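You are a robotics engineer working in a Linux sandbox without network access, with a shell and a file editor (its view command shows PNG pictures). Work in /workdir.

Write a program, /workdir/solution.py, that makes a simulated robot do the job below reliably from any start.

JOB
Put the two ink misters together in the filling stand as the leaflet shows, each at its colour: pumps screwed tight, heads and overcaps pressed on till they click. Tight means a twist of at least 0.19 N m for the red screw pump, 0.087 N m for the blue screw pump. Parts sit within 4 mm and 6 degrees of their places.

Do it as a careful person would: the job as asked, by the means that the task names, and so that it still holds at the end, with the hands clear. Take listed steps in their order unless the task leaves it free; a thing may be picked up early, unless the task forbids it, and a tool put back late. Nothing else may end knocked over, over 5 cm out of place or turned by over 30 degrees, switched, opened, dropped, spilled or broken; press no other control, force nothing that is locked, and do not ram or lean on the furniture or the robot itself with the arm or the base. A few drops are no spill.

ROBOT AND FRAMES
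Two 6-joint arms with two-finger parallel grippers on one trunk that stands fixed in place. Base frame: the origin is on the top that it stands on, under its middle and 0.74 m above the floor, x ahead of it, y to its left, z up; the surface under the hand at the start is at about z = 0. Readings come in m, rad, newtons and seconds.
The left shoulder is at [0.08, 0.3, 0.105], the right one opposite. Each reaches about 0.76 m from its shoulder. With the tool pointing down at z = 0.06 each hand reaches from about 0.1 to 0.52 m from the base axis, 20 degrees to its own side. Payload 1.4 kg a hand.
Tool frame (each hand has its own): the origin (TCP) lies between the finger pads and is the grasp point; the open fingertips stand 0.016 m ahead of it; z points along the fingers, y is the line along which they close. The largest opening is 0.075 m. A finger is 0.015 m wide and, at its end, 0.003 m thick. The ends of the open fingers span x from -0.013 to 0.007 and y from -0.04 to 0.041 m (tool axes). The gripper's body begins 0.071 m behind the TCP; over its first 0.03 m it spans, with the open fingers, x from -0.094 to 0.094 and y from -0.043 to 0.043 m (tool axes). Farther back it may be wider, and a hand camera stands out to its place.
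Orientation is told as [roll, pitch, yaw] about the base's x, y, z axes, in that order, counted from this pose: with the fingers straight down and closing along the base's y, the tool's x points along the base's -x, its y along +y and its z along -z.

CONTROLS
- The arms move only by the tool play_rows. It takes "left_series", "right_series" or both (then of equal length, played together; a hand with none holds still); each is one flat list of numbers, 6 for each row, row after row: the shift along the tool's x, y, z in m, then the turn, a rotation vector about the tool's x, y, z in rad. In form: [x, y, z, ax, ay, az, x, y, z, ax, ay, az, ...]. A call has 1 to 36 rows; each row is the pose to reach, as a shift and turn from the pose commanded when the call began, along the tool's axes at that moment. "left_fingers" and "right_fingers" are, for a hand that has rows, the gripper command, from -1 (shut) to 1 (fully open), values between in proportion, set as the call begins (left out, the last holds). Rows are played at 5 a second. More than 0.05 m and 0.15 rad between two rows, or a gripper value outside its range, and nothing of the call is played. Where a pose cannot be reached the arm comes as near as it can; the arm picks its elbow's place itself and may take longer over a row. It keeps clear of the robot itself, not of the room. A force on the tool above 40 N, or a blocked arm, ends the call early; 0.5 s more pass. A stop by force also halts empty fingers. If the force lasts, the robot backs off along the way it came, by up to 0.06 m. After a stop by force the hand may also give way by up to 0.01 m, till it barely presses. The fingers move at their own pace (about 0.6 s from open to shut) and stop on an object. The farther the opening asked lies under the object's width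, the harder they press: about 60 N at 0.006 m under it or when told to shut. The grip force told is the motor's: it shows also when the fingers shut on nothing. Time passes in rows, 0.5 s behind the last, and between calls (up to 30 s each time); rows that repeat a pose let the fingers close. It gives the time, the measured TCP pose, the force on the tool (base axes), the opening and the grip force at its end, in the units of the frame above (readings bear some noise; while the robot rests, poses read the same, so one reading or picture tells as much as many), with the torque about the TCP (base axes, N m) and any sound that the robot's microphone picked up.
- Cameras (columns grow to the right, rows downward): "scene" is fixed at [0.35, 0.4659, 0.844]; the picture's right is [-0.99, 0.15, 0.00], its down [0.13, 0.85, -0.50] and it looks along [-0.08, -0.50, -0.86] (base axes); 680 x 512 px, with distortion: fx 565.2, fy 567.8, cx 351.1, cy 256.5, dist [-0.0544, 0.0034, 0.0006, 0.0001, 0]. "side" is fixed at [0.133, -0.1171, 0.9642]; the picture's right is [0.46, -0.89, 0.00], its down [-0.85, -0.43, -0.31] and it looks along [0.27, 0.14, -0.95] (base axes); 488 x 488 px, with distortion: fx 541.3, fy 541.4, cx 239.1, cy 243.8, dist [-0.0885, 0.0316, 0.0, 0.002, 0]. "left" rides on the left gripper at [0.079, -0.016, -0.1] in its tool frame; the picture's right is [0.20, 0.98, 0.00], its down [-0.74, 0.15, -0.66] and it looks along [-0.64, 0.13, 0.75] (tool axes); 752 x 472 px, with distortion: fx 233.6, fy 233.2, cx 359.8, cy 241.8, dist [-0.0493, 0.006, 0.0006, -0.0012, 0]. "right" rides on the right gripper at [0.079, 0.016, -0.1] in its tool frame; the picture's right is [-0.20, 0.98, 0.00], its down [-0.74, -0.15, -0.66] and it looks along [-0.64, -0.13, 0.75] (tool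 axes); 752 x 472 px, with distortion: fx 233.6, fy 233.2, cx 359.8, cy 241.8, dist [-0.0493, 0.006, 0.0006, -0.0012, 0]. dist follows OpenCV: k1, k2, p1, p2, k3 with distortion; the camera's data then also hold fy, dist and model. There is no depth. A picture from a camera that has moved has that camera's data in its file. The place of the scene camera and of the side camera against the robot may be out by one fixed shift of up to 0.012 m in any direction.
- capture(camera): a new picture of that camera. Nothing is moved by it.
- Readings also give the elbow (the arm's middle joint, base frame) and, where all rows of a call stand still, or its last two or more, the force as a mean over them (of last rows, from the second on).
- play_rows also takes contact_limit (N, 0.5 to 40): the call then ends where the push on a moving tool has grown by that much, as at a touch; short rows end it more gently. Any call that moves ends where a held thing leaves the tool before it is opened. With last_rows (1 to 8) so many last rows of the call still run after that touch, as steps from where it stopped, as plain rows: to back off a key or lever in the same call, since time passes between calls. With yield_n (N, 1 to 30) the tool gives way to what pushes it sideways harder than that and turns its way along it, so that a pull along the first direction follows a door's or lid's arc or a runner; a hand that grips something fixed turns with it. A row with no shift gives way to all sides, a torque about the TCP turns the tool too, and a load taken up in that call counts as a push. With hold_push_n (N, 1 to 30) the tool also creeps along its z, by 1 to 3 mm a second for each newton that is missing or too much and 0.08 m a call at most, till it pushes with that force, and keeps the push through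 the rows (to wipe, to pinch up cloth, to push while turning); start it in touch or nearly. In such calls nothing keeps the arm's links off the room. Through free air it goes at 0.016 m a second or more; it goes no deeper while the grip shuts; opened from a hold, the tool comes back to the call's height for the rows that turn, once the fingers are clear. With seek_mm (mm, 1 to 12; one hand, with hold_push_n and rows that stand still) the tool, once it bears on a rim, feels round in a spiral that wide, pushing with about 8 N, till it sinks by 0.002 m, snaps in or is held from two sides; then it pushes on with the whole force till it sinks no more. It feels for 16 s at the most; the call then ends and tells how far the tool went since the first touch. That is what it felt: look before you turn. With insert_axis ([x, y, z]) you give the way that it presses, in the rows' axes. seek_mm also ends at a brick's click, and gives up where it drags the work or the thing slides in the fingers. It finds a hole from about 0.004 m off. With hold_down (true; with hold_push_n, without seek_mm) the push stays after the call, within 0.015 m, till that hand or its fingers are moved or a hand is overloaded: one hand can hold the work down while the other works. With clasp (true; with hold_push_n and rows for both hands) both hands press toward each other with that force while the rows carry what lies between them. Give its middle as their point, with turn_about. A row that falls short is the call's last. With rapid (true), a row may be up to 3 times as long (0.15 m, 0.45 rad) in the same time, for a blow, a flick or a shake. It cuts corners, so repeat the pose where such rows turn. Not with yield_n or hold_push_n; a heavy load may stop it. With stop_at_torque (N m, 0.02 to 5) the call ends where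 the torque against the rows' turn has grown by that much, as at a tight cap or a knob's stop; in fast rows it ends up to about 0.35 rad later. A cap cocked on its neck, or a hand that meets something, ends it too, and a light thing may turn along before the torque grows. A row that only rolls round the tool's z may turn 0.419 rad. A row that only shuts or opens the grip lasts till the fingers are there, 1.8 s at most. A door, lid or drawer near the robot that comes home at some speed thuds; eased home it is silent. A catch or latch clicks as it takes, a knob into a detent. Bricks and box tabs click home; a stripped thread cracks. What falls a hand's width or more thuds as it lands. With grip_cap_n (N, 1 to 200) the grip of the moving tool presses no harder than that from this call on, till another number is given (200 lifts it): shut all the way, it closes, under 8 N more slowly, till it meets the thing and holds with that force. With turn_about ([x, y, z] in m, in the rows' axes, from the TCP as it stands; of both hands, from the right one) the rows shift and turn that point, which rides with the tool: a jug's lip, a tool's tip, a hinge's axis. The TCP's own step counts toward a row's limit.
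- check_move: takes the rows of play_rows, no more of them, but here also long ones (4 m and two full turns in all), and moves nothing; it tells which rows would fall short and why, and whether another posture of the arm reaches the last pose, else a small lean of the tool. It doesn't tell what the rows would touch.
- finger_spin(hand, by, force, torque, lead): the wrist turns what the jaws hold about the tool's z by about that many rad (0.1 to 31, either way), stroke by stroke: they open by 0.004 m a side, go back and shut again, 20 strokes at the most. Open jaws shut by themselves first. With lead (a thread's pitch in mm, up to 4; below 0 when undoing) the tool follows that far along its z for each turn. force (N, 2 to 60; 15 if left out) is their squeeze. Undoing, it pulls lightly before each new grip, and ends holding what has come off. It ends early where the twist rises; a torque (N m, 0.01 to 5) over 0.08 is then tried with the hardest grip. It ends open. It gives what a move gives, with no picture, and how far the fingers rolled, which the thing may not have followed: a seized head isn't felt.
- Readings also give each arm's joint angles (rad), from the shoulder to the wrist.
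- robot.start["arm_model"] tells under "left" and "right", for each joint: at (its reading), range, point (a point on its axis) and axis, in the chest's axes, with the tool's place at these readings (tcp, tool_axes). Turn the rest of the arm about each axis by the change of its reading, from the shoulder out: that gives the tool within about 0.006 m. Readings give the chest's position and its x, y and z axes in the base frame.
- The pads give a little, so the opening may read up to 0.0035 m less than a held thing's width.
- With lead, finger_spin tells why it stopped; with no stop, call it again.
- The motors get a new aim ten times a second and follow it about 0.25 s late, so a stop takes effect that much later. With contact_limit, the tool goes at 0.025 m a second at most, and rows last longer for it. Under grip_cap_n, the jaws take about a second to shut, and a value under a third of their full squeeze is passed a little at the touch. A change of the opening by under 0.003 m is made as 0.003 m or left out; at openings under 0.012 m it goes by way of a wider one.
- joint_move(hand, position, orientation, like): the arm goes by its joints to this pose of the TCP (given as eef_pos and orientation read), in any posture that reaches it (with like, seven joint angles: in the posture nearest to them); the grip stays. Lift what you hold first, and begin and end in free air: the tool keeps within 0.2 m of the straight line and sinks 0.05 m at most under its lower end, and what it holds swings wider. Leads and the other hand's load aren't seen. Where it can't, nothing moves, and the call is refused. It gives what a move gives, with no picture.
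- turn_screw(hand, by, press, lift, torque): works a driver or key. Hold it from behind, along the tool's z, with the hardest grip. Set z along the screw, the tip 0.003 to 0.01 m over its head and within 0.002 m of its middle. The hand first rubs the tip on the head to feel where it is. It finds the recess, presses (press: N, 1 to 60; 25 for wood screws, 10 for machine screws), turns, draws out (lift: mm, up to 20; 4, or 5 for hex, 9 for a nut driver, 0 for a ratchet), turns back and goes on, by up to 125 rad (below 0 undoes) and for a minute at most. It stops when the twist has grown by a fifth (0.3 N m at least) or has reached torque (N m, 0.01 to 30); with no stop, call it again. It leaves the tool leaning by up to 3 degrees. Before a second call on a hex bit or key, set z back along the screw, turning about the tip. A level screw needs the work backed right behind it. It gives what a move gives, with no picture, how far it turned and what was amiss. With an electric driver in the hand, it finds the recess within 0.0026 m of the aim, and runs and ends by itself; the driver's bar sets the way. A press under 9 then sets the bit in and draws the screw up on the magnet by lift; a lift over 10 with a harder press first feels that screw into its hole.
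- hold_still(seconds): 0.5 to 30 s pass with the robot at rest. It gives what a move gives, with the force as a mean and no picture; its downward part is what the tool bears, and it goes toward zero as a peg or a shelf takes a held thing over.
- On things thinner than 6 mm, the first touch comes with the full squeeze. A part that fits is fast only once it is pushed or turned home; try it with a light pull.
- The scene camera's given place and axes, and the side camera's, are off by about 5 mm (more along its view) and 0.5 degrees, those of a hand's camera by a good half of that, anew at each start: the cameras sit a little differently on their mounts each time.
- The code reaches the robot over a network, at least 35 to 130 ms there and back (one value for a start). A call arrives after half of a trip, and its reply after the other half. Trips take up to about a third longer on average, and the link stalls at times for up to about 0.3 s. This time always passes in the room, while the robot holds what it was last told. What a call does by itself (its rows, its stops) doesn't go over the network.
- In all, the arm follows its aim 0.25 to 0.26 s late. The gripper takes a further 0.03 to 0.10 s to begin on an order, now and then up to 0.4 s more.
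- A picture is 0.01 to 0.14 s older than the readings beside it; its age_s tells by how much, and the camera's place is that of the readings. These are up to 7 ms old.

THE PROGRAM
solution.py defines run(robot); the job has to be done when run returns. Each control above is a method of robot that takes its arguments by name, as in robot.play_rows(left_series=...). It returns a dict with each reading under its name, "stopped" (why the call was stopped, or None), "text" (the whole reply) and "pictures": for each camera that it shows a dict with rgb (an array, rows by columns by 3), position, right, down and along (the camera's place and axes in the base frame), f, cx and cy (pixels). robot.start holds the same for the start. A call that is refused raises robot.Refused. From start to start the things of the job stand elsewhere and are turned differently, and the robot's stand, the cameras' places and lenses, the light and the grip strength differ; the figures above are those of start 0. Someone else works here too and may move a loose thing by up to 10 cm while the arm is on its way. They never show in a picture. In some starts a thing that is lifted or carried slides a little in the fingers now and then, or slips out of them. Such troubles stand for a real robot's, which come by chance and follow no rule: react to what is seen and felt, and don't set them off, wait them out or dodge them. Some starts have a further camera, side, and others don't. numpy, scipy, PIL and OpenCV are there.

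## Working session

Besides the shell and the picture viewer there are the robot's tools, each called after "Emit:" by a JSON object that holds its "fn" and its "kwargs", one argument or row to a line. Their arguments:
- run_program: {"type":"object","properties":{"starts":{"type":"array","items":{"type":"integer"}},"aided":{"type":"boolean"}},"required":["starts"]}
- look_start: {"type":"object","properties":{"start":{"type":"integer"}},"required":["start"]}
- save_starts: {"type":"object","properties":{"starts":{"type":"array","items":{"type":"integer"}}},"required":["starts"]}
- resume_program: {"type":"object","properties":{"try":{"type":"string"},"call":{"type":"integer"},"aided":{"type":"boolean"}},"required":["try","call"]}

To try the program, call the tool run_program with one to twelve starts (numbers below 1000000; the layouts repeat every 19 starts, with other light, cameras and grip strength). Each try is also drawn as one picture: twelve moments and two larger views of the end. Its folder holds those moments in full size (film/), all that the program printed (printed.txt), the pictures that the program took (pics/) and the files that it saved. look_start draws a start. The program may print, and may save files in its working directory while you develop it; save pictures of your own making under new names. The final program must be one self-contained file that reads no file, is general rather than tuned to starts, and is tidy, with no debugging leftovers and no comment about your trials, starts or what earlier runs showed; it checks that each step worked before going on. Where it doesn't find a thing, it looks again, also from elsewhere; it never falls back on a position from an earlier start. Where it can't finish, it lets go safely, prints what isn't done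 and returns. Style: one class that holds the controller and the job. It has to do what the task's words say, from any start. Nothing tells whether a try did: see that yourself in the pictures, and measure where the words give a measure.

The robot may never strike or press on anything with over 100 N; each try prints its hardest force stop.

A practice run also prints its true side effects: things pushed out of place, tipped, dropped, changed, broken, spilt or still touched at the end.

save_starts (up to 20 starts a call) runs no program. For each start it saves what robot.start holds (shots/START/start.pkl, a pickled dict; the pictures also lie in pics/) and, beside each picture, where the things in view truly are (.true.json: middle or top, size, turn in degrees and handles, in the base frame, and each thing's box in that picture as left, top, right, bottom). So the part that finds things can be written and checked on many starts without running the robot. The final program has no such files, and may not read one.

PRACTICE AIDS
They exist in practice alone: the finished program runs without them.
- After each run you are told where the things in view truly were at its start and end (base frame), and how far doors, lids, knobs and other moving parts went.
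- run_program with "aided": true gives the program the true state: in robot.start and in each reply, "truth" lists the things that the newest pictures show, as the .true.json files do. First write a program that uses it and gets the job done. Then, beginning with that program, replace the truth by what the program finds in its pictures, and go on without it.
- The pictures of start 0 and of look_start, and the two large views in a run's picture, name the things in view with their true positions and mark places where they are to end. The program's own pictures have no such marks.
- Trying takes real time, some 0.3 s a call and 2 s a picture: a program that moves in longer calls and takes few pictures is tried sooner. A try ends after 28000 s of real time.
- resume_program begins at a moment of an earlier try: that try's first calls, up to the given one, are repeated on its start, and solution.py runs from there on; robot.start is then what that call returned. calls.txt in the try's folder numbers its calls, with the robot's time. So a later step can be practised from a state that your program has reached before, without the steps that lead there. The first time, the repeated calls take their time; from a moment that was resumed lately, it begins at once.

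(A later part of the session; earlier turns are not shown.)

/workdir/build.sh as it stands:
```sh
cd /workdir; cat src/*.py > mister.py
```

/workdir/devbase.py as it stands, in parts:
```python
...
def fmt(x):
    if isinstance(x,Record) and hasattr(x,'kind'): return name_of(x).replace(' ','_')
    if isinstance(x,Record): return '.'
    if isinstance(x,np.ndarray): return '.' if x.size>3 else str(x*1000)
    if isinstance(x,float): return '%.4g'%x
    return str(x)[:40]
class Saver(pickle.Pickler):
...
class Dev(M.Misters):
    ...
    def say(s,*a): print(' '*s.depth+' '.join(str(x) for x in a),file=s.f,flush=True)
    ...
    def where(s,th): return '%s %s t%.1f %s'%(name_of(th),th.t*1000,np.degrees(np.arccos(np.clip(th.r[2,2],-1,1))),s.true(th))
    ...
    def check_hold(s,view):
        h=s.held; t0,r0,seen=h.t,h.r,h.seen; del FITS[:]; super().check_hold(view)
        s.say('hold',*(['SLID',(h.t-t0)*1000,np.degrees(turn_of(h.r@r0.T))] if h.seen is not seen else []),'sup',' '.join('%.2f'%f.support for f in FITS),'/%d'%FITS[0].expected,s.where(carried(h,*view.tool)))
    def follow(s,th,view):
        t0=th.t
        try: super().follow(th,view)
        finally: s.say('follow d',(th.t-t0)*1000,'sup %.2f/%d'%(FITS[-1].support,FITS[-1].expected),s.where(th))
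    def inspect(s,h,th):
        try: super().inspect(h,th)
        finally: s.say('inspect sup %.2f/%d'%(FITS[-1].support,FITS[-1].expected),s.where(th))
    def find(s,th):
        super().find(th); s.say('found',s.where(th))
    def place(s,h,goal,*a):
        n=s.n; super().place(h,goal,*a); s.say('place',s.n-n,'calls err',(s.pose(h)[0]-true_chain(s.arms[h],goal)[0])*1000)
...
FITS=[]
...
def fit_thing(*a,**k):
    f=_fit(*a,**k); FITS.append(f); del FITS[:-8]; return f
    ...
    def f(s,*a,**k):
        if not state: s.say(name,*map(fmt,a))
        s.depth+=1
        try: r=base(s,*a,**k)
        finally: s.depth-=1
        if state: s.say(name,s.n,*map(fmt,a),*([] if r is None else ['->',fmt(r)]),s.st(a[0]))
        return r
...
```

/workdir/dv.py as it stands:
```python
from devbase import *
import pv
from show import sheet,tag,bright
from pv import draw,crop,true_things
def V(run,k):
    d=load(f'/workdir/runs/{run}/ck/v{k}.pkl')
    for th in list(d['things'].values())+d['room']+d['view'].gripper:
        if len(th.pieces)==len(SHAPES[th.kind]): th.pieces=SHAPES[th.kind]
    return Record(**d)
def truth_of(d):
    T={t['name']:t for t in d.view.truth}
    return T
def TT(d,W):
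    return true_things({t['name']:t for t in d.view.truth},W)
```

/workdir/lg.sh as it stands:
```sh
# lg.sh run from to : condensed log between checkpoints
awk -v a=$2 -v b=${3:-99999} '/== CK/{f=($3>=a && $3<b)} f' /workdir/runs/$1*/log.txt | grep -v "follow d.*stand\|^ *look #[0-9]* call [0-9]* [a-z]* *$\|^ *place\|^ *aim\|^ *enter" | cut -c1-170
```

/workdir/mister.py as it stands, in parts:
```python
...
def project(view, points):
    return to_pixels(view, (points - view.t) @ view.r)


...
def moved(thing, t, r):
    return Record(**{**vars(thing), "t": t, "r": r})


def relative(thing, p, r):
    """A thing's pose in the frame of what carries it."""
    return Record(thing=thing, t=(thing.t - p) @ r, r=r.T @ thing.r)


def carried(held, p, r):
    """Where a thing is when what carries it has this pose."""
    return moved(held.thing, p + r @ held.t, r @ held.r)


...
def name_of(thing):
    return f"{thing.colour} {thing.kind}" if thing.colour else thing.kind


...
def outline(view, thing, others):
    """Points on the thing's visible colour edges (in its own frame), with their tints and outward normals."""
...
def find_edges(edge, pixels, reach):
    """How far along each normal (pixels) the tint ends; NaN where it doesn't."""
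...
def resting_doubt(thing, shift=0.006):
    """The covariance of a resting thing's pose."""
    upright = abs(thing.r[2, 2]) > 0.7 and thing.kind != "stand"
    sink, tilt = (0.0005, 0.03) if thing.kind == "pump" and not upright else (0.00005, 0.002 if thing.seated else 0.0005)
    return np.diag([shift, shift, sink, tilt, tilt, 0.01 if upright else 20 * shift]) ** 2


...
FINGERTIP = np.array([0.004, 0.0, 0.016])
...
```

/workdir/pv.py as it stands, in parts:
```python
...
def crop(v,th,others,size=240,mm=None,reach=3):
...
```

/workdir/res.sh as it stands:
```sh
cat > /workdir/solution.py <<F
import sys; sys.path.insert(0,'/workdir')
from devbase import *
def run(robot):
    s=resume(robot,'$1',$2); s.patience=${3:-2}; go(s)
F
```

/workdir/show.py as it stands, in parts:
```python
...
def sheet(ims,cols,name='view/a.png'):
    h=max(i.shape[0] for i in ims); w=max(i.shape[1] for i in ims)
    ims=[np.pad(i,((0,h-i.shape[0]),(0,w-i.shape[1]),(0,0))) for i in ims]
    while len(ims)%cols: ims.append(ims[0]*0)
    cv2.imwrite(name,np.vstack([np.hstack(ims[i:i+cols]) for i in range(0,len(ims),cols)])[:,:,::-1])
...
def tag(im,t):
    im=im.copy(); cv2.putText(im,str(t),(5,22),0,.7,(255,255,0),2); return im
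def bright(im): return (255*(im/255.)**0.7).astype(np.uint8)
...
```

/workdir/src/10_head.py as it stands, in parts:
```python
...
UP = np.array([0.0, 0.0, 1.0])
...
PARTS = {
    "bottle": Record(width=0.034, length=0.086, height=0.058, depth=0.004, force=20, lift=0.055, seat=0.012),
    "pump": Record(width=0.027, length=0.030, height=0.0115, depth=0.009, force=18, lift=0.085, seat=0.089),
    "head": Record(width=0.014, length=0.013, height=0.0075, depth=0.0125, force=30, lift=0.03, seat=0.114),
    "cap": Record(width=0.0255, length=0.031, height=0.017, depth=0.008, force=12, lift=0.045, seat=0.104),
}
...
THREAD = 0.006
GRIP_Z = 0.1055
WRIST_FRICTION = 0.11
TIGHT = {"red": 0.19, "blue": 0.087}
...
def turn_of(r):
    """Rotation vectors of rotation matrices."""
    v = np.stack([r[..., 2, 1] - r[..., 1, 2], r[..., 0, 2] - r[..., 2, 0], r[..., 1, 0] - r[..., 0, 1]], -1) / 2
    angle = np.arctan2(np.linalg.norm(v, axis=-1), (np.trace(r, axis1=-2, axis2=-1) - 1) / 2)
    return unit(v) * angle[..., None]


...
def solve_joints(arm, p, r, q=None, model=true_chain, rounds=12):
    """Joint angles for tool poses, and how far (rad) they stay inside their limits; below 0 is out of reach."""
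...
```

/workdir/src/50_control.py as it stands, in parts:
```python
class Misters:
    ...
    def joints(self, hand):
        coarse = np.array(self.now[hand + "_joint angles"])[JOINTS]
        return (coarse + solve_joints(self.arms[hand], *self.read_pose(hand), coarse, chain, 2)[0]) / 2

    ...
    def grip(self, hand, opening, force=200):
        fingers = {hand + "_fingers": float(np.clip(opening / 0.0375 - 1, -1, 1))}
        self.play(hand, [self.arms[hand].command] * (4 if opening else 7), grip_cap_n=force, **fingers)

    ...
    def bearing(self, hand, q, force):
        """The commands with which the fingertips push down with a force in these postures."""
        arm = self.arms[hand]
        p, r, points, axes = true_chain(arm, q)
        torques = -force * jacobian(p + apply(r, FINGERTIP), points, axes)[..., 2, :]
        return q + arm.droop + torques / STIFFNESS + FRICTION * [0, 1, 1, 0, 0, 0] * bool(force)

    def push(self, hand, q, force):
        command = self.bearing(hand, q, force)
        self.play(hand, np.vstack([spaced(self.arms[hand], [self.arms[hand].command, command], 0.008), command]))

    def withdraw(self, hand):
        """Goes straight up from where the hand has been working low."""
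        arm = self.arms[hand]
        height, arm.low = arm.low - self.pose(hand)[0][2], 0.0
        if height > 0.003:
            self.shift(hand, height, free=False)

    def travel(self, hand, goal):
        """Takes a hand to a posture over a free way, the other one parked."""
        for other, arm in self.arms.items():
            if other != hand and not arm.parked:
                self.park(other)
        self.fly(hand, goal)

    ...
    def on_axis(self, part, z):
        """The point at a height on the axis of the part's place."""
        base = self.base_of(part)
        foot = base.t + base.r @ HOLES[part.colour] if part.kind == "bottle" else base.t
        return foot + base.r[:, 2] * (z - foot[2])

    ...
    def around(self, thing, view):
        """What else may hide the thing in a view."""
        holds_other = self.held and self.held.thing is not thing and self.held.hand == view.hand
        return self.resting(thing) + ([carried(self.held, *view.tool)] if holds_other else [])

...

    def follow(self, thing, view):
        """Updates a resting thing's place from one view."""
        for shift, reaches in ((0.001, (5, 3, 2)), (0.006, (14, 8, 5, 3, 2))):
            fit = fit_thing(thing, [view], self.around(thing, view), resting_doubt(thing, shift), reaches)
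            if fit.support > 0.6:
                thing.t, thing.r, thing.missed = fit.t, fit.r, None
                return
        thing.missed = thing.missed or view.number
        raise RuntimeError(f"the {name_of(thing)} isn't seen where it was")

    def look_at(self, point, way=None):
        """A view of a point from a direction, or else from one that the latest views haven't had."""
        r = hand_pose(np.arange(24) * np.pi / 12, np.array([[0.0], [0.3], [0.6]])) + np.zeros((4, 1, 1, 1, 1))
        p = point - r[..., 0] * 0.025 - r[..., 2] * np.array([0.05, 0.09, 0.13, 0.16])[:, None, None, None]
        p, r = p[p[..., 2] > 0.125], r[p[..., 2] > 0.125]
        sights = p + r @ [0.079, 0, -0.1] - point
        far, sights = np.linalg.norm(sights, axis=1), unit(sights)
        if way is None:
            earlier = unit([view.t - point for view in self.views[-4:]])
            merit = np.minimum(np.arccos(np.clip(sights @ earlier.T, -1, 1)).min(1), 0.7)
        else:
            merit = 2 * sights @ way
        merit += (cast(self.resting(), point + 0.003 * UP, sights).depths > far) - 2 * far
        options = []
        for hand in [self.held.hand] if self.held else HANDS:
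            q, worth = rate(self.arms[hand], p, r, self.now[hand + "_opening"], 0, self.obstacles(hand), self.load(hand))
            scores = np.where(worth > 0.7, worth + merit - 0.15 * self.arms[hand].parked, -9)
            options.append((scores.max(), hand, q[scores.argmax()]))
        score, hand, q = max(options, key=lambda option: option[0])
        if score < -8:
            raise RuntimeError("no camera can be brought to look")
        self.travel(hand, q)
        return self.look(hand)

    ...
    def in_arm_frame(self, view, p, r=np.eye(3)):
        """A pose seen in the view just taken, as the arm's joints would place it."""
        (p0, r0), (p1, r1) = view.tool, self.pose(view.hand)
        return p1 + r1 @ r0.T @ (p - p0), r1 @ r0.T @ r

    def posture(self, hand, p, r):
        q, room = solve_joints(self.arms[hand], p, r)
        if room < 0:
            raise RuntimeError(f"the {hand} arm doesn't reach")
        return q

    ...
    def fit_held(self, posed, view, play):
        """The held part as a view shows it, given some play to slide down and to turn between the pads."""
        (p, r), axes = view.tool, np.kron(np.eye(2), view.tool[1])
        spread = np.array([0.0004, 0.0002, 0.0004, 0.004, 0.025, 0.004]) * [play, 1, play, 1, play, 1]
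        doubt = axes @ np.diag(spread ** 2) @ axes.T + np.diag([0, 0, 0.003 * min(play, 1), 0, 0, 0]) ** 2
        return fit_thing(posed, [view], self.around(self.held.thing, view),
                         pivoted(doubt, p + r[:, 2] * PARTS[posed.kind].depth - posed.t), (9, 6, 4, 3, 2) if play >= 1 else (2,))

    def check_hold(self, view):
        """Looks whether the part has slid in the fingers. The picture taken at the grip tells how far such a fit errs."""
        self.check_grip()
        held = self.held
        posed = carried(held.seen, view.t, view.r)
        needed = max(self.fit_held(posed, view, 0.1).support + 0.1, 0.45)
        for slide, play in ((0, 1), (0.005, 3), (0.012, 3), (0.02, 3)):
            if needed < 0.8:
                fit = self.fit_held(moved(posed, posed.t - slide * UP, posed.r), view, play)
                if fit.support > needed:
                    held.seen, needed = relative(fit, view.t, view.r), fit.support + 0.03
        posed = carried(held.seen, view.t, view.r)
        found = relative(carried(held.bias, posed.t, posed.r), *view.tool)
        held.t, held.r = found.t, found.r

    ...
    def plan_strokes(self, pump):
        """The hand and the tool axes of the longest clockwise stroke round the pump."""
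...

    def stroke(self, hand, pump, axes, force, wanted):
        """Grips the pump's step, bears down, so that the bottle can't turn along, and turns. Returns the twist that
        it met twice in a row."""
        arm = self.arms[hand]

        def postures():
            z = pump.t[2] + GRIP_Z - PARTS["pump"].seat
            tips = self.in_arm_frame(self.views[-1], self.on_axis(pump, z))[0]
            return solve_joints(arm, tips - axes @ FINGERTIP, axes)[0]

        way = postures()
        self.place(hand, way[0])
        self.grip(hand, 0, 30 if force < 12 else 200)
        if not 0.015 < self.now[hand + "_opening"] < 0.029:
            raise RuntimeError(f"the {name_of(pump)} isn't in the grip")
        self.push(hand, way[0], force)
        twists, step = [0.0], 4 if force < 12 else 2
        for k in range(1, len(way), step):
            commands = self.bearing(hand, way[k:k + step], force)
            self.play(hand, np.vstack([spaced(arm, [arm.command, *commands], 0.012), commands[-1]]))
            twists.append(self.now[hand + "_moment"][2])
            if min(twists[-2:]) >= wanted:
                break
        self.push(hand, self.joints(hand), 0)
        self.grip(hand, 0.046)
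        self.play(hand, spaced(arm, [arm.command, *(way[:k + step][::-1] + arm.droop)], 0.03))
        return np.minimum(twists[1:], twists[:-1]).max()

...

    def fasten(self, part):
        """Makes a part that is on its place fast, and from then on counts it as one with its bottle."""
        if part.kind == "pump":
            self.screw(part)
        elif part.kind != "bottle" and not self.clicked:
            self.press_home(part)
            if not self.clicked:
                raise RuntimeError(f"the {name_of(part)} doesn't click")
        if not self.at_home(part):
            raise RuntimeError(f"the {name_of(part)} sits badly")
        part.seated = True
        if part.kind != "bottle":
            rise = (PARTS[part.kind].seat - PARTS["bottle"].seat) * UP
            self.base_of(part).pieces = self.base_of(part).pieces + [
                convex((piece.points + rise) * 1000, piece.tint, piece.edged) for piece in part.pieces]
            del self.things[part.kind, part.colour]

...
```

```bash
cd /workdir && for r in 019 020 021 022; do echo "--- $r"; grep -n "resume(\|for N\|for .* in (" runs/${r}_start0/solution.py | cut -c1-160; done; cut -c1-170 runs/015_start0/log.txt | grep -v " Y " | tail -9; for r in 019 020 021 022; do grep -q " Y " runs/${r}_start0/log.txt && { echo "== $r"; grep -v "place\|look\|trim" runs/${r}_start0/log.txt | sed "s/, [0-9]*, [0-9.]*, \[[^]]*\])/)/g" | cut -c1-130 | tail -32; }; done
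```

```text
--- 019
4:    b=resume(robot,'018_start0',Lab); h='left'; a=b.arms[h]; b.chatty=0; b.sync(h); b.anchor(h)
9:        for off in ([0,0],[0.002,0],[-0.002,0],[0,0.003],[0,-0.003],[0.004,0],[-0.004,0],[0,0.0055]):
--- 020
4:    b=resume(robot,'018_start0',Lab); h='left'; a=b.arms[h]; b.chatty=0
17:        for z in (0.12,0.114,0.108,0.102,0.096):
25:        for N in (3,6,10,14,18,22,26):
--- 021
4:    b=resume(robot,'020_start0',Lab); b.chatty=0
25:        for N in (8,8,8,8,8,8,8,12,18,26,32):
30:            for h0,h1 in ((0.6,0),(0,-0.6),(-0.6,-1.2),(-1.2,-1.8)):
--- 022
4:    b=resume(robot,'015_start0',Lab); b.chatty=0
12:        for N,F in ((0,0),(12,200),(20,200),(26,200),(32,200),(26,30),(26,20),(36,200)):
18:            for h0,h1 in ((0.1,-0.3),(-0.3,-0.7),(-0.7,-1.1),(-1.1,-1.5)):
    188 [  0.51  66.81  66.89  20.23 -11.62 -32.9 ] [-1.3, -0.9, 18.4] [0.13, -0.06, 0.03]
    189 [ -2.71  66.16  66.89  21.92 -26.16 -52.05] [-1.0, -0.4, 19.6] [0.0, -0.25, 0.27]
    190 [ -2.41  79.69  47.34  41.17 -24.34 -41.76] [0.1, 1.2, 16.9] [-0.19, -0.01, 0.16]
    197 [ -0.9   63.84  74.26  11.03 -20.68 -55.77] [0.6, 0.4, 19.8] [-0.2, -0.1, 0.28]
    198 [  1.78  68.78  67.51  24.77 -20.7  -62.05] [-0.4, 0.0, 18.0] [-0.23, -0.06, 0.37]
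    199 [  0.96  79.15  53.89  36.35  -9.68 -47.78] [-1.2, 1.9, 17.5] [-0.13, -0.02, 0.17]
    206 [ -1.19  74.15  64.1   22.04 -13.4  -55.95] [-0.8, -1.4, 20.7] [0.17, -0.08, 0.36]
    207 [ -0.11  74.13  63.93  34.15 -15.62 -47.83] [-1.7, -0.2, 18.5] [-0.01, -0.02, 0.21]
    208 [ -0.52  81.74  53.51  40.57  -8.63 -50.33] [-2.7, -0.7, 18.5] [0.04, 0.0, 0.23]
== 021
  at 323 left [305.58 299.85 170.01] err [ 5.58 -0.15  0.01] [ 0.52 -0.42  0.73] F [1.1, -0.3, -0.5] M [0.02, -0.02, 0.06] op 0.05
  at 326 right [ 411.52 -107.74  159.8 ] err [-8.48 -0.74 -2.2 ] [-0.35  1.21  1.42] F [-1.6, -0.8, -1.8] M [-0.02, 0.03, 0.07] op
  at 327 right [ 418.23 -104.5   107.27] err [-1.77  2.5   7.27] [ 0.36 -0.19  1.32] F [-0.4, -0.1, 1.0] M [0.02, 0.01, 0.0] op 0.
  at 332 right [352.78  59.32 208.68] err [-2.21 -0.1   6.47] [ 0.84 -0.12  0.69] F [-2.8, -2.7, -2.3] M [0.02, -0.02, 0.04] op 0.
  at 333 right [354.04  60.56 181.24] err [-0.95  1.13 -5.96] [-0.87  1.22  0.65] F [1.8, 2.5, 2.6] M [-0.01, 0.01, 0.03] op 0.026
  at 340 right [355.44  58.72 113.74] F [-2.1, -2.3, 1.6] M [-0.05, -0.02, -0.01] op 0.0256 17.7
  Y [('stand', -3.0), ('bottle', -104.0), ('pump', -108.0)]
  at 343 right [355.18  60.3  189.94] err [-0.12  1.7   7.94] [ 1.28 -1.12 -0.05] F [-1.5, -1.6, -0.9] M [0.03, -0.03, 0.0] op 0.0
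  at 344 right [ 305.32 -249.33  170.43] err [5.32 0.67 0.43] [-0.41 -0.7  -0.58] F [1.6, 1.2, 1.4] M [-0.03, -0.06, -0.02] op 0.0
  at 346 left [353.46  59.49 161.73] err [-1.84  0.89  1.73] [-1.05 -0.14 -0.74] F [-2.6, 2.7, -1.4] M [0.0, 0.01, 0.01] op 0.0416
8 [[12.0, 10.0, 8.0, 9.0], [6.0, 5.0, 1.0, 4.0], [-39.0, -36.0, -32.0, -37.0], [109.0, 108.0, 108.0, 108.0]]
  Y [('stand', -3.0), ('bottle', -114.0), ('pump', 114.0)]
8 [[12.0, 8.0, 12.0, 9.0], [4.0, 4.0, 3.0, 6.0], [-37.0, -36.0, -18.0, -31.0], [108.0, 108.0, 108.0, 108.0]]
  Y [('stand', -3.0), ('bottle', -122.0), ('pump', -22.0)]
8 [[13.0, 10.0, 8.0, 8.0], [3.0, 7.0, 4.0, 6.0], [-35.0, -31.0, -17.0, -33.0], [106.0, 106.0, 106.0, 106.0]]
  Y [('stand', -3.0), ('bottle', -130.0), ('pump', -160.0)]
8 [[13.0, 13.0, 13.0, 8.0], [5.0, -1.0, 6.0, 5.0], [-21.0, -32.0, -37.0, -38.0], [106.0, 106.0, 106.0, 106.0]]
  Y [('stand', -3.0), ('bottle', -137.0), ('pump', 64.0)]
8 [[13.0, 9.0, 10.0, 8.0], [6.0, 6.0, 3.0, 4.0], [-32.0, -32.0, -33.0, -19.0], [104.0, 104.0, 104.0, 103.0]]
  Y [('stand', -3.0), ('bottle', -144.0), ('pump', -73.0)]
8 [[13.0, 12.0, 10.0, 11.0], [7.0, 11.0, 19.0, 17.0], [-35.0, -42.0, -42.0, -49.0], [105.0, 105.0, 104.0, 105.0]]
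  Y [('stand', -3.0), ('bottle', 146.0), ('pump', 151.0)]
8 [[12.0, 13.0, 8.0, 8.0], [19.0, 19.0, 14.0, 10.0], [-47.0, -44.0, -43.0, -27.0], [102.0, 102.0, 102.0, 102.0]]
  Y [('stand', -3.0), ('bottle', 12.0), ('pump', 14.0)]
12 [[15.0, 13.0, 13.0, 12.0], [22.0, 19.0, 18.0, 14.0], [-52.0, -45.0, -49.0, -50.0], [102.0, 102.0, 102.0, 103.0]]
  Y [('stand', -3.0), ('bottle', -119.0), ('pump', -122.0)]
18 [[20.0, 20.0, 20.0, 20.0], [23.0, 23.0, 26.0, 24.0], [-59.0, -57.0, -56.0, -58.0], [103.0, 103.0, 103.0, 103.0]]
  Y [('stand', -3.0), ('bottle', 106.0), ('pump', 103.0)]
26 [[28.0, 26.0, 25.0, 25.0], [34.0, 27.0, 27.0, 29.0], [-66.0, -59.0, -62.0, -66.0], [98.0, 96.0, 96.0, 96.0]]
  Y [('stand', -3.0), ('bottle', -28.0), ('pump', -31.0)]
32 [[33.0, 32.0, 30.0, 32.0], [31.0, 38.0, 36.0, 30.0], [-66.0, -72.0, -67.0, -70.0], [96.0, 96.0, 96.0, 96.0]]
  Y [('stand', -3.0), ('bottle', -162.0), ('pump', -166.0)]
== 022
  at 212 left [264.54  65.27 148.82] err [-0.46  3.07 -1.18] [-0.37 -0.4   0.92] F [-1.7, 1.3, -1.0] M [-0.01, -0.02, 0.03] op 0.0
  at 214 left [264.17  63.35 150.42] err [-0.83  1.15  0.42] [-0.6   0.19 -0.67] F [-1.4, 3.0, -1.9] M [-0.04, -0.01, -0.04] op 0.
grip 0.0396 0.0 [  0.47  -0.48 106.32]
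0 0 [[1, 0, 0, -1], [0, 2, -1, 2], [-23, -24, -27, -29], [107, 107, 107, 106], [40, 40, 40, 40]]
  Y [('stand', -3.0), ('bottle', 95.0), ('pump', -53.0)]
grip 0.0184 60.2 [ -0.33   0.15 105.45]
12 200 [[17, 17, 18, 16], [21, 26, 17, 20], [-50, -45, -41, -45], [104, 104, 104, 104], [18, 18, 18, 18]]
  Y [('stand', -3.0), ('bottle', 7.0), ('pump', -142.0)]
grip 0.0184 60.5 [  0.4    0.28 104.37]
20 200 [[23, 23, 24, 24], [25, 26, 25, 21], [-47, -46, -44, -52], [101, 102, 102, 102], [18, 18, 18, 18]]
  Y [('stand', -3.0), ('bottle', -82.0), ('pump', 130.0)]
grip 0.0184 59.8 [ -0.5   -1.25 106.54]
26 200 [[27, 28, 29, 28], [37, 28, 33, 42], [-57, -56, -59, -72], [100, 99, 99, 99], [18, 18, 18, 18]]
  Y [('stand', -3.0), ('bottle', -162.0), ('pump', 43.0)]
grip 0.0184 60.6 [  0.2    1.07 105.33]
32 200 [[33, 32, 35, 35], [45, 44, 49, 47], [-71, -67, -78, -79], [99, 98, 98, 98], [18, 18, 18, 18]]
  Y [('stand', -3.0), ('bottle', 112.0), ('pump', -44.0)]
grip 0.0184 29.7 [ -0.46   0.1  105.61]
26 30 [[27, 26, 27, 29], [32, 38, 29, 34], [-51, -61, -60, -61], [98, 98, 97, 97], [18, 18, 18, 18]]
  Y [('stand', -3.0), ('bottle', 31.0), ('pump', -124.0)]
grip 0.0184 17.1 [  0.02   0.59 105.56]
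26 20 [[25, 27, 28, 27], [33, 24, 33, 34], [-48, -52, -55, -60], [96, 96, 96, 96], [18, 18, 18, 18]]
  Y [('stand', -3.0), ('bottle', -56.0), ('pump', 149.0)]
grip 0.0184 59.9 [ -0.01  -0.08 105.35]
36 200 [[35, 36, 39, 38], [49, 31, 39, 43], [-76, -59, -64, -70], [98, 98, 98, 98], [18, 18, 18, 18]]
  Y [('stand', -3.0), ('bottle', -144.0), ('pump', 61.0)]
```

```bash
cd /workdir && cat >> dv.py <<'E'
import re
def calls(run):
    return {int(m[2]):int(m[1]) for m in re.finditer(r'look #(\d+) call (\d+)',open(f'/workdir/runs/{run}/log.txt').read())}
def near(run,c):
    N=calls(run); return V(run,N[min(N,key=lambda k:(abs(k-c),k))])
def posed(d,key):
    th=d.things[key]
    if d.held and d.held.thing is th: th=carried(carried and d.held,*d.view.tool)
    return th,[t for t in d.things.values() if t is not d.things[key] and t.t is not None]
E
cat > /tmp/a.py <<'E'
import sys; sys.path.insert(0,'/workdir')
from dv import *
ims=[]
for c,col in ((452,'red'),(459,'red'),(461,'red'),(464,'red'),(469,'red'),(477,'red'),(486,'blue'),(492,'blue')):
    d=near('027_start0',c); th,o=posed(d,('head',col))
    ims+= [crop(d.view,th,o,400)]
sheet(ims,4)
E
python3 /tmp/a.py
```

```text
(no output)
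```

View /workdir/view/a.png

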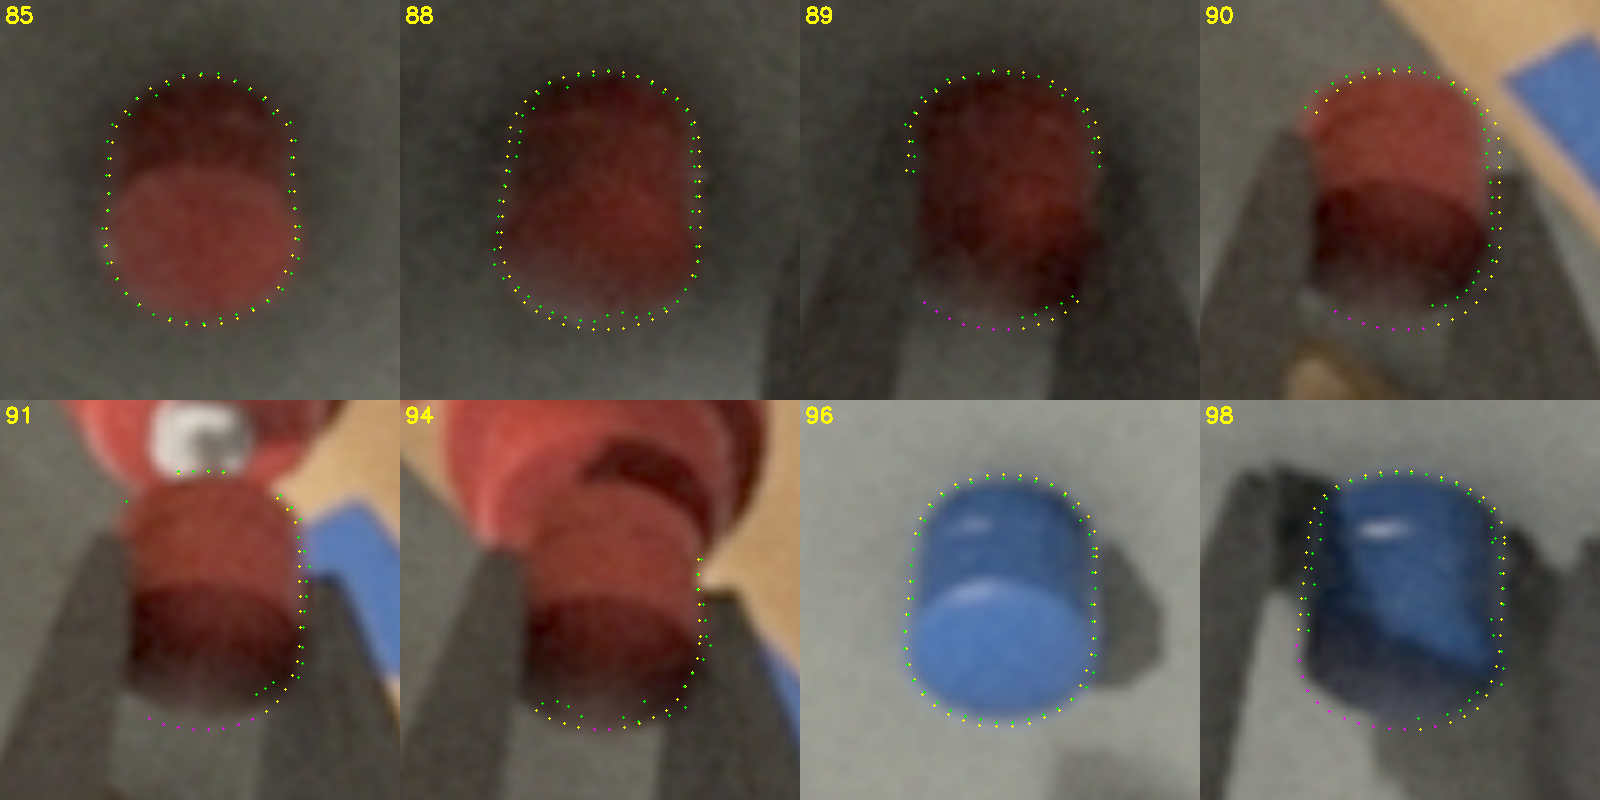

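```bash
cd /workdir && python3 - <<'E'
p='src/50_control.py'; s=open(p).read()
a=s.index("    def follow"); b=s.index("    def look_at")
s=s[:a]+'''    def follow(self, thing, view):
        """Updates a resting thing's place from one view. In the fingers' shade a part of its outline has to do."""
        others = self.around(thing, view)
        fit = near = fit_thing(thing, [view], others, resting_doubt(thing, 0.001))
        if near.support < 0.65:
            fit = fit_thing(thing, [view], others, resting_doubt(thing), (14, 8, 5, 3, 2))
        if fit.support > 0.65:
            thing.t, thing.r, thing.missed = fit.t, fit.r, None
        elif near.support < 0.4 or np.linalg.norm(near.t - thing.t) > 0.002:
            thing.missed = thing.missed or view.number
            raise RuntimeError(f"the {name_of(thing)} isn't seen where it was")

'''+s[b:]
s=s.replace('''        needed = max(self.fit_held(posed, view, 0.1).support + 0.1, 0.45)
        for slide, play in ((0, 1), (0.005, 3), (0.012, 3), (0.02, 3)):
            if needed < 0.8:
                fit = self.fit_held(moved(posed, posed.t - slide * UP, posed.r), view, play)
                if fit.support > needed:
                    held.seen, needed = relative(fit, view.t, view.r), fit.support + 0.03
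        posed = carried(held.seen, view.t, view.r)
        found = relative(carried(held.bias, posed.t, posed.r), *view.tool)
''','''        best = self.fit_held(posed, view, 0.1)
        needed = max(best.support + 0.06 + 3 / (best.expected + 1), 0.45)
        for slide, play in ((0, 1), (0.005, 3), (0.012, 3), (0.02, 3)):
            if needed < 0.8:
                fit = self.fit_held(moved(posed, posed.t - slide * UP, posed.r), view, play)
                if fit.support > needed:
                    best, needed = fit, fit.support + 0.03
        held.seen, found = relative(best, view.t, view.r), relative(carried(held.bias, best.t, best.r), *view.tool)
''')
a=s.index("    def stroke"); b=s.index("    def fasten")
s=s[:a]+'''    def stroke(self, hand, pump, axes, force, firm):
        """Grips the pump's step, bears down, so that the bottle can't turn along, and turns briskly, so that it can't
        creep. Returns the twists that were read on the way."""
        arm, z = self.arms[hand], pump.t[2] + GRIP_Z - PARTS["pump"].seat
        tips = self.in_arm_frame(self.views[-1], self.on_axis(pump, z))[0]
        way = solve_joints(arm, tips - axes @ FINGERTIP, axes)[0]
        self.place(hand, way[0], 0.0015)
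        self.grip(hand, 0, 200 if firm else 30)
        if not 0.015 < self.now[hand + "_opening"] < 0.029:
            raise RuntimeError(f"the {name_of(pump)} isn't in the grip")
        self.push(hand, way[0], force)
        twists = []
        for part in np.array_split(way[1:], len(way) // 5 if firm else 1):
            self.play(hand, self.bearing(hand, part, force))
            twists.append(self.now[hand + "_moment"][2])
        self.push(hand, self.joints(hand), 0)
        self.grip(hand, 0.046)
        self.play(hand, way[::-1] + arm.droop)
        return twists

    def screw(self, pump):
        """Runs the pump down its thread and tightens it. The wrist's own friction shows in the twist that is read."""
        hand, axes = self.plan_strokes(pump)
        p = self.on_axis(pump, pump.t[2] + GRIP_Z - PARTS["pump"].seat + 0.03) - axes[0] @ FINGERTIP
        self.grip(hand, 0.046)
        self.travel(hand, self.posture(hand, p, axes[0]))
        self.arms[hand].low = p[2]
        needed, force, twists = TIGHT[pump.colour], 12 + 110 * TIGHT[pump.colour], []
        for _ in range(6 + 150 // len(axes)):
            self.inspect(hand, pump)
            if sum(twist > needed + WRIST_FRICTION for twist in twists) >= 3:
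                return self.withdraw(hand)
            if pump.t[2] > PARTS["pump"].seat + 0.0025:
                self.stroke(hand, pump, axes, 8, firm=False)
            else:
                twists += self.stroke(hand, pump, axes, min(force + max(len(twists) - 6, 0), 35), firm=True)
        raise RuntimeError(f"the {name_of(pump)} doesn't get tight")

'''+s[b:]
open(p,'w').write(s)
p='src/10_head.py'; s=open(p).read()
s=s.replace("GRIP_Z = 0.1055","GRIP_Z = 0.105")
open(p,'w').write(s)
p='devbase.py'; s=open(p).read()
s=s.replace("if h.seen is not seen else []","if np.linalg.norm(h.t-t0)>0.001 or np.linalg.norm(turn_of(h.r@r0.T))>0.02 else []")
s=s.replace("    return str(x)[:40]","    return str(x)[:60]")
s=s.replace("finally: s.say('inspect sup %.2f/%d'%(FITS[-1].support,FITS[-1].expected),s.where(th))","finally: s.say('inspect sup %.2f/%d'%(FITS[-1].support,FITS[-1].expected),s.where(th),s.rel(th))")
s=s.replace("    def find(s,th):",'''    def rel(s,th):
        if th.kind!='pump' or not s.tr: return ''
        y=(s.tr[th.colour+' screw pump']['yaw']-s.tr[th.colour+' spray bottle']['yaw'])%360; y0=vars(th).setdefault('y0',y)
        return 'REL %d'%((y-y0+180)%360-180)
    def find(s,th):''')
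s=s.replace("'sup %.2f/%d'%(FITS[-1].support,FITS[-1].expected),s.where(th))\n    def inspect","'sup',' '.join('%.2f'%f.support for f in FITS),s.where(th))\n    def inspect").replace("        t0=th.t\n","        t0=th.t; del FITS[:]\n")
open(p,'w').write(s)
E
sh build.sh; sh res.sh 027_start0 483 3
```

```text
(no output)
```

Emit:
{"fn": "resume_program", "kwargs": {
  "try": "027_start0",
  "call": 483,
  "aided": true
}}

```text
start 0: the program ran to its end; ended at 1650 s after 120 calls; force stops 0; side effects: none; picture: runs/030_start0/film.png
truly, at the start (base frame, m): filling stand middle [0.315, 0.053, 0.023], turned -2.0 degrees; red spray bottle middle [0.323, -0.105, 0.051], turned 79.0 degrees; blue spray bottle middle [0.385, 0.134, 0.051], turned -104.0 degrees; red screw pump middle [0.425, -0.173, 0.066], turned -90.0 degrees; red spray head middle [0.349, -0.038, 0.015], turned -115.0 degrees; red overcap middle [0.366, 0.292, 0.021], turned -88.0 degrees; blue screw pump middle [0.425, -0.107, 0.066], turned -90.0 degrees; blue spray head middle [0.287, 0.266, 0.015], turned 109.0 degrees; blue overcap middle [0.473, -0.001, 0.021], turned 166.0 degrees; pump rack middle [0.425, -0.14, 0.045], turned -90.0 degrees; mister project board middle [0.355, 0.1, 0.004], turned -90.0 degrees; mister leaflet middle [0.629, 0.09, 0.133], turned -91.0 degrees; folded teal t-shirt middle [0.326, -0.704, 0.01], turned -91.0 degrees; folded teal t-shirt middle [0.321, -0.709, 0.03], turned -89.0 degrees
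truly, at the end (base frame, m): filling stand middle [0.315, 0.053, 0.023], turned -3.0 degrees; red spray bottle middle [0.272, 0.064, 0.055], turned -112.0 degrees; blue spray bottle middle [0.362, 0.059, 0.055], turned -57.0 degrees; red screw pump middle [0.272, 0.064, 0.072], turned 121.0 degrees; red spray head middle [0.272, 0.064, 0.121], turned -16.0 degrees; red overcap middle [0.272, 0.064, 0.12], turned 165.0 degrees; blue screw pump middle [0.362, 0.059, 0.072], turned -2.0 degrees; blue spray head middle [0.362, 0.059, 0.121], turned 61.0 degrees; blue overcap middle [0.473, -0.001, 0.021], turned 166.0 degrees; pump rack middle [0.425, -0.14, 0.045], turned -90.0 degrees; mister project board middle [0.355, 0.1, 0.004], turned -90.0 degrees; mister leaflet middle [0.629, 0.09, 0.133], turned -91.0 degrees; folded teal t-shirt middle [0.321, -0.709, 0.03], turned -89.0 degrees; folded teal t-shirt middle [0.326, -0.704, 0.01], turned -91.0 degrees
workdir/devbase.py", line 65, in advance
    except RuntimeError as e: s.say('!! ',e); s.errs.append('%d:%s'%(s.n,e)); assert len(s.errs)<s.patience,'patience'; raise
                                                                                     ^^^^^^^^^^^^^^^^^^^^^^
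AssertionError: patience

calls 603 t 1650 567:things have moved; 584:things have moved; 603:things have moved
```

```bash
cd /workdir && sh lg.sh 030 0 | grep -v "follow d.*bottle\|^ *glide\|^ *fly" | sed 's/ Mz [-0-9.]*//' | head -90
```

```text
== CK 483 t=1250 real 0 blue head
pick blue_head
 grip 484 left 0.022 p [267.4  64.7 164.8] l6 F [-1.5  1.4 -2.4] op 22.0 g0
 follow d [-0.  0. -0.] sup 0.87 blue head [282. 266.   8.] t0.0 TRUE [282.2 266.2   8.5] t0 y109
 follow d [-0.1 -0.  -0. ] sup 0.84 blue head [281.9 265.9   8. ] t0.0 TRUE [282.2 266.2   8.5] t0 y109
 follow d [0. 0. 0.] sup 0.58 0.59 blue head [281.9 265.9   8. ] t0.0 TRUE [282.2 266.2   8.5] t0 y109
 grip 493 left 0 30 p [277.7 264.3  25.5] l20 F [0.1 0.9 3.8] op 13.6 g26
== CK 495 t=1282 real 23 blue head
put
   hold sup 0.56 0.56 0.38 0.42 0.07 /34 blue head [358.1  59.6 147.4] t0.7 TRUE [358.1  60.1 147.5] t1 y61
   hold sup 0.47 0.46 0.47 0.45 0.35 /32 blue head [355.5  58.  125.4] t0.9 TRUE [356.1  58.1 125.5] t1 y61
   hold sup 0.50 0.49 0.47 0.44 0.43 /33 blue head [356.4  59.3 125. ] t1.0 TRUE [357.1  59.1 124.5] t1 y61
  swing 505 left [ 1.  -0.6 18. ] 0.014 p [352.5  62.  132.9] l19 F [-2.8  0.8  1.3] op 13.6 g25
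  hold SLID [1.9 0.1 5.1] [-0.   0.1  0. ] sup 0.32 0.56 0.61 0.55 0.00 /30 blue head [356.6  59.2 110.2] t0.6 TRUE [357.2  59.2 115.5] t0 y61
 push 507 left . 8 p [352.7  62.6 131.8] l19 F [-0.5 -1.1  8.8] op 13.6 g25
 push 508 left . 14 p [352.2  62.8 131.3] l19 F [-1.6  0.7 14.3] op 13.6 g25
  [509 play_rows] None ['heard: snap']
 push 509 left . 20 p [350.5  63.3 128.2] l18 F [-0.7 -1.3 20.2] op 13.6 g26
 push 510 left . 0 p [352.7  62.1 132.1] l19 F [-0.3  1.8 -0.1] op 13.6 g26
 release
  grip 511 left 0.03 p [352.7  62.  132.4] l19 F [-0.2  0.3 -1.2] op 30.4 g0
 inspect sup 0.74/22 blue head [356.6  59.3 113.8] t0.0 TRUE [357.2  59.2 114.5] t0 y61 
== CK 513 t=1326 real 64 blue head
== CK 513 t=1326 real 64 red cap
tell_ends red_cap
== CK 513 t=1326 real 64 red cap
pick red_cap
 grip 514 left 0.0415 p [352.6  61.7 163.5] l19 F [-0.7  2.1 -1.6] op 41.6 g0
 follow d [-0.   0.2 -0. ] sup 0.92 red cap [360.1 307.9  21. ] t90.0 TRUE [360.6 307.7  21. ] t90 y-88
 follow d [0.  0.1 0. ] sup 0.91 red cap [360.2 308.   21. ] t90.0 TRUE [360.6 307.7  21. ] t90 y-88
 follow d [-0.2 -0.1  0. ] sup 0.87 red cap [360.  307.9  21. ] t90.0 TRUE [360.6 307.7  21. ] t90 y-88
 follow d [ 0.1 -0.   0. ] sup 0.89 red cap [360.1 307.9  21. ] t90.0 TRUE [360.6 307.7  21. ] t90 y-88
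 grip 525 left 0 12 p [362.  289.8  29.9] l10 F [-1.7 -0.1  0.5] op 24.8 g8
== CK 527 t=1359 real 86 red cap
put
   hold SLID [ 1.5  0.2 -0.3] [-0.1  0.2  0. ] sup 0.74 /49 red cap [267.2  65.2 149.5] t1.1 TRUE [268.7  65.  149.5] t2 y163
   hold sup 0.72 /45 red cap [265.9  65.  133.1] t1.5 TRUE [266.4  65.1 133.5] t1 y163
  swing 533 left [17.9  0.2 12.1] 0.01307 p [256.7  64.8 139.3] l79 F [0.4 0.6 0.9] op 24.8 g8
  hold sup 0.75 /41 red cap [265.9  64.1 119.6] t1.5 TRUE [266.7  63.  119.5] t2 y163
   hold sup 0.72 /42 red cap [265.6  63.9 119.5] t1.6 TRUE [266.7  63.  119.5] t2 y163
   hold sup 0.66 0.69 0.68 0.36 0.42 /44 red cap [266.2  64.9 117.4] t1.2 TRUE [266.4  65.1 117.5] t1 y163
  swing 538 left [18.6  0.5 12.2] 0.01437 p [258.1  64.  125.2] l80 F [0.1 0.9 2. ] op 24.8 g8
  hold sup 0.81 /34 red cap [267.3  62.9 104.8] t1.2 TRUE [267.7  62.  105.5] t2 y163
 release
  grip 540 left 0.0415 p [257.5  63.3 123.3] l80 F [0.3 0.5 0.4] op 42.0 g0
 inspect sup 0.90/50 red cap [265.9  64.4 105.5] t0.1 TRUE [266.2  64.2 105.5] t0 y165 
== CK 542 t=1391 real 116 red cap
press_home red_cap
 grip 543 left 0 20 p [256.4  63.9 170. ] l80 F [ 0.   0.1 -0.8] op 0.0 g0
 swing 551 left [ 4.  0. 16.] 0.01029 p [266.   65.5 153.6] l21 F [-2.8  0.7  4.5] op 0.0 g0
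 push 552 left . 10 p [264.6  66.5 152.3] l21 F [-1.3  0.5 11. ] op 0.0 g0
  [553 play_rows] None ['heard: snap']
 push 553 left . 16 p [264.9  68.2 150.8] l20 F [ 0.1  0.4 18.2] op 0.0 g0
 push 554 left . 0 p [264.7  66.1 153. ] l21 F [-0.7  0.8  0.9] op 0.0 g0
 grip 556 left 0.05 p [264.8  65.3 181. ] l20 F [-0.6  2.  -2.1] op 49.6 g0
 inspect sup 0.85/46 red cap [266.   64.6 104.6] t0.1 TRUE [267.2  64.2 104.5] t0 y165 
== CK 557 t=1431 real 137 blue cap
tell_ends blue_cap
== CK 557 t=1431 real 137 blue cap
pick blue_cap
 grip 558 left 0.047 p [265.5  63.9 182.4] l20 F [-0.4  0.7 -1.5] op 46.4 g0
 follow d [-0.6  0.   0. ] sup 0.88 blue cap [482.9  -4.7  21. ] t90.0 TRUE [483.2  -4.5  21. ] t90 y166
 look #121 call 565 left UNGAUGED 
 follow d [-0.  -0.7  0. ] sup 0.85 blue cap [482.9  -5.4  21. ] t90.0 TRUE [483.2  -4.5  21. ] t90 y166
 look #122 call 567 left  ['stand']
 follow d [-0.1 -0.2  0. ] sup 0.80 blue cap [482.7  -5.5  21. ] t90.0 TRUE [483.2  -4.5  21. ] t90 y166
!!  things have moved
recover
 push 568 left . 0 p [466.8   4.4  24.9] l40 F [-0.6  1.   1. ] op 46.4 g0
 grip 569 left 0.0464 p [466.9   4.4  25.6] l40 F [-0.4 -1.5 -0.3] op 46.4 g0
== CK 570 t=1498 real 203 blue cap
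look_at [309.4  35.2  33.9]
look_at [309.4  35.2  33.9]
found stand [310.5  53.    8. ] t0.0 TRUE [310.5  53.    8. ] t0 y-3
pick blue_cap
 grip 575 left 0.039 p [305.7  34.3 126.7] l17 F [-0.3  0.4  0.1] op 38.4 g0
 follow d [ 0.1  0.6 -0. ] sup 0.87 blue cap [482.8  -4.9  21. ] t90.0 TRUE [483.5  -4.7  21. ] t90 y166
 follow d [-0.2 -0.2  0. ] sup 0.83 blue cap [482.6  -5.2  21. ] t90.0 TRUE [483.5  -4.7  21. ] t90 y166
 look #127 call 584 left UNGAUGED ['stand']
 follow d [ 0.2 -0.6  0. ] sup 0.74 blue cap [482.8  -5.8  21. ] t90.0 TRUE [483.5  -4.7  21. ] t90 y166
!!  things have moved
recover
 push 585 left . 0 p [469.8   5.4  26.9] l40 F [-0.1 -0.4 -0.6] op 38.4 g0
 grip 586 left 0.0384 p [469.8   5.4  26.9] l40 F [ 0.   0.3 -0.6] op 38.4 g0
== CK 587 t=1576 real 278 blue cap
look_at [309.5  35.   33.9]
look_at [309.5  35.   33.9]
found stand [310.5  52.9   8. ] t0.0 TRUE [310.5  52.9   8. ] t0 y-3
pick blue_cap
 grip 592 left 0.039 p [304.7  34.  130.8] l17 F [-0.4  0.8  1.2] op 38.4 g0
```

```bash
cd /workdir && cat > /tmp/a.py <<'E'
import sys; sys.path.insert(0,'/workdir')
from dv import *
def edges(v,th,o,im):
    e=outline(v,th,o)
    px=project(v,e.points@th.r.T+th.t); d=find_edges(e,px,5)
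    for p,n,x in zip(px,e.normals,d):
        cv2.circle(im,tuple(p.round().astype(int).tolist()),2,(255,255,0) if x==x else (255,0,255),-1)
        if x==x: cv2.circle(im,tuple((p+n*x).round().astype(int).tolist()),1,(0,255,0),-1)
    return im
ims=[]
for c in (567,584):
    d=near('030_start0',c); th,o=posed(d,('stand',None)); ims+=[tag(edges(d.view,th,o+d.room,bright(d.view.rgb)),c)]
row=[]
for c in (494,497,503,506):
    d=near('030_start0',c); th,o=posed(d,('head','blue')); row+=[crop(d.view,th,o,376)]
ims+=[np.hstack(row[:2]),np.hstack(row[2:])]
sheet(ims,2)
E
python3 /tmp/a.py
```

```text
(no output)
```

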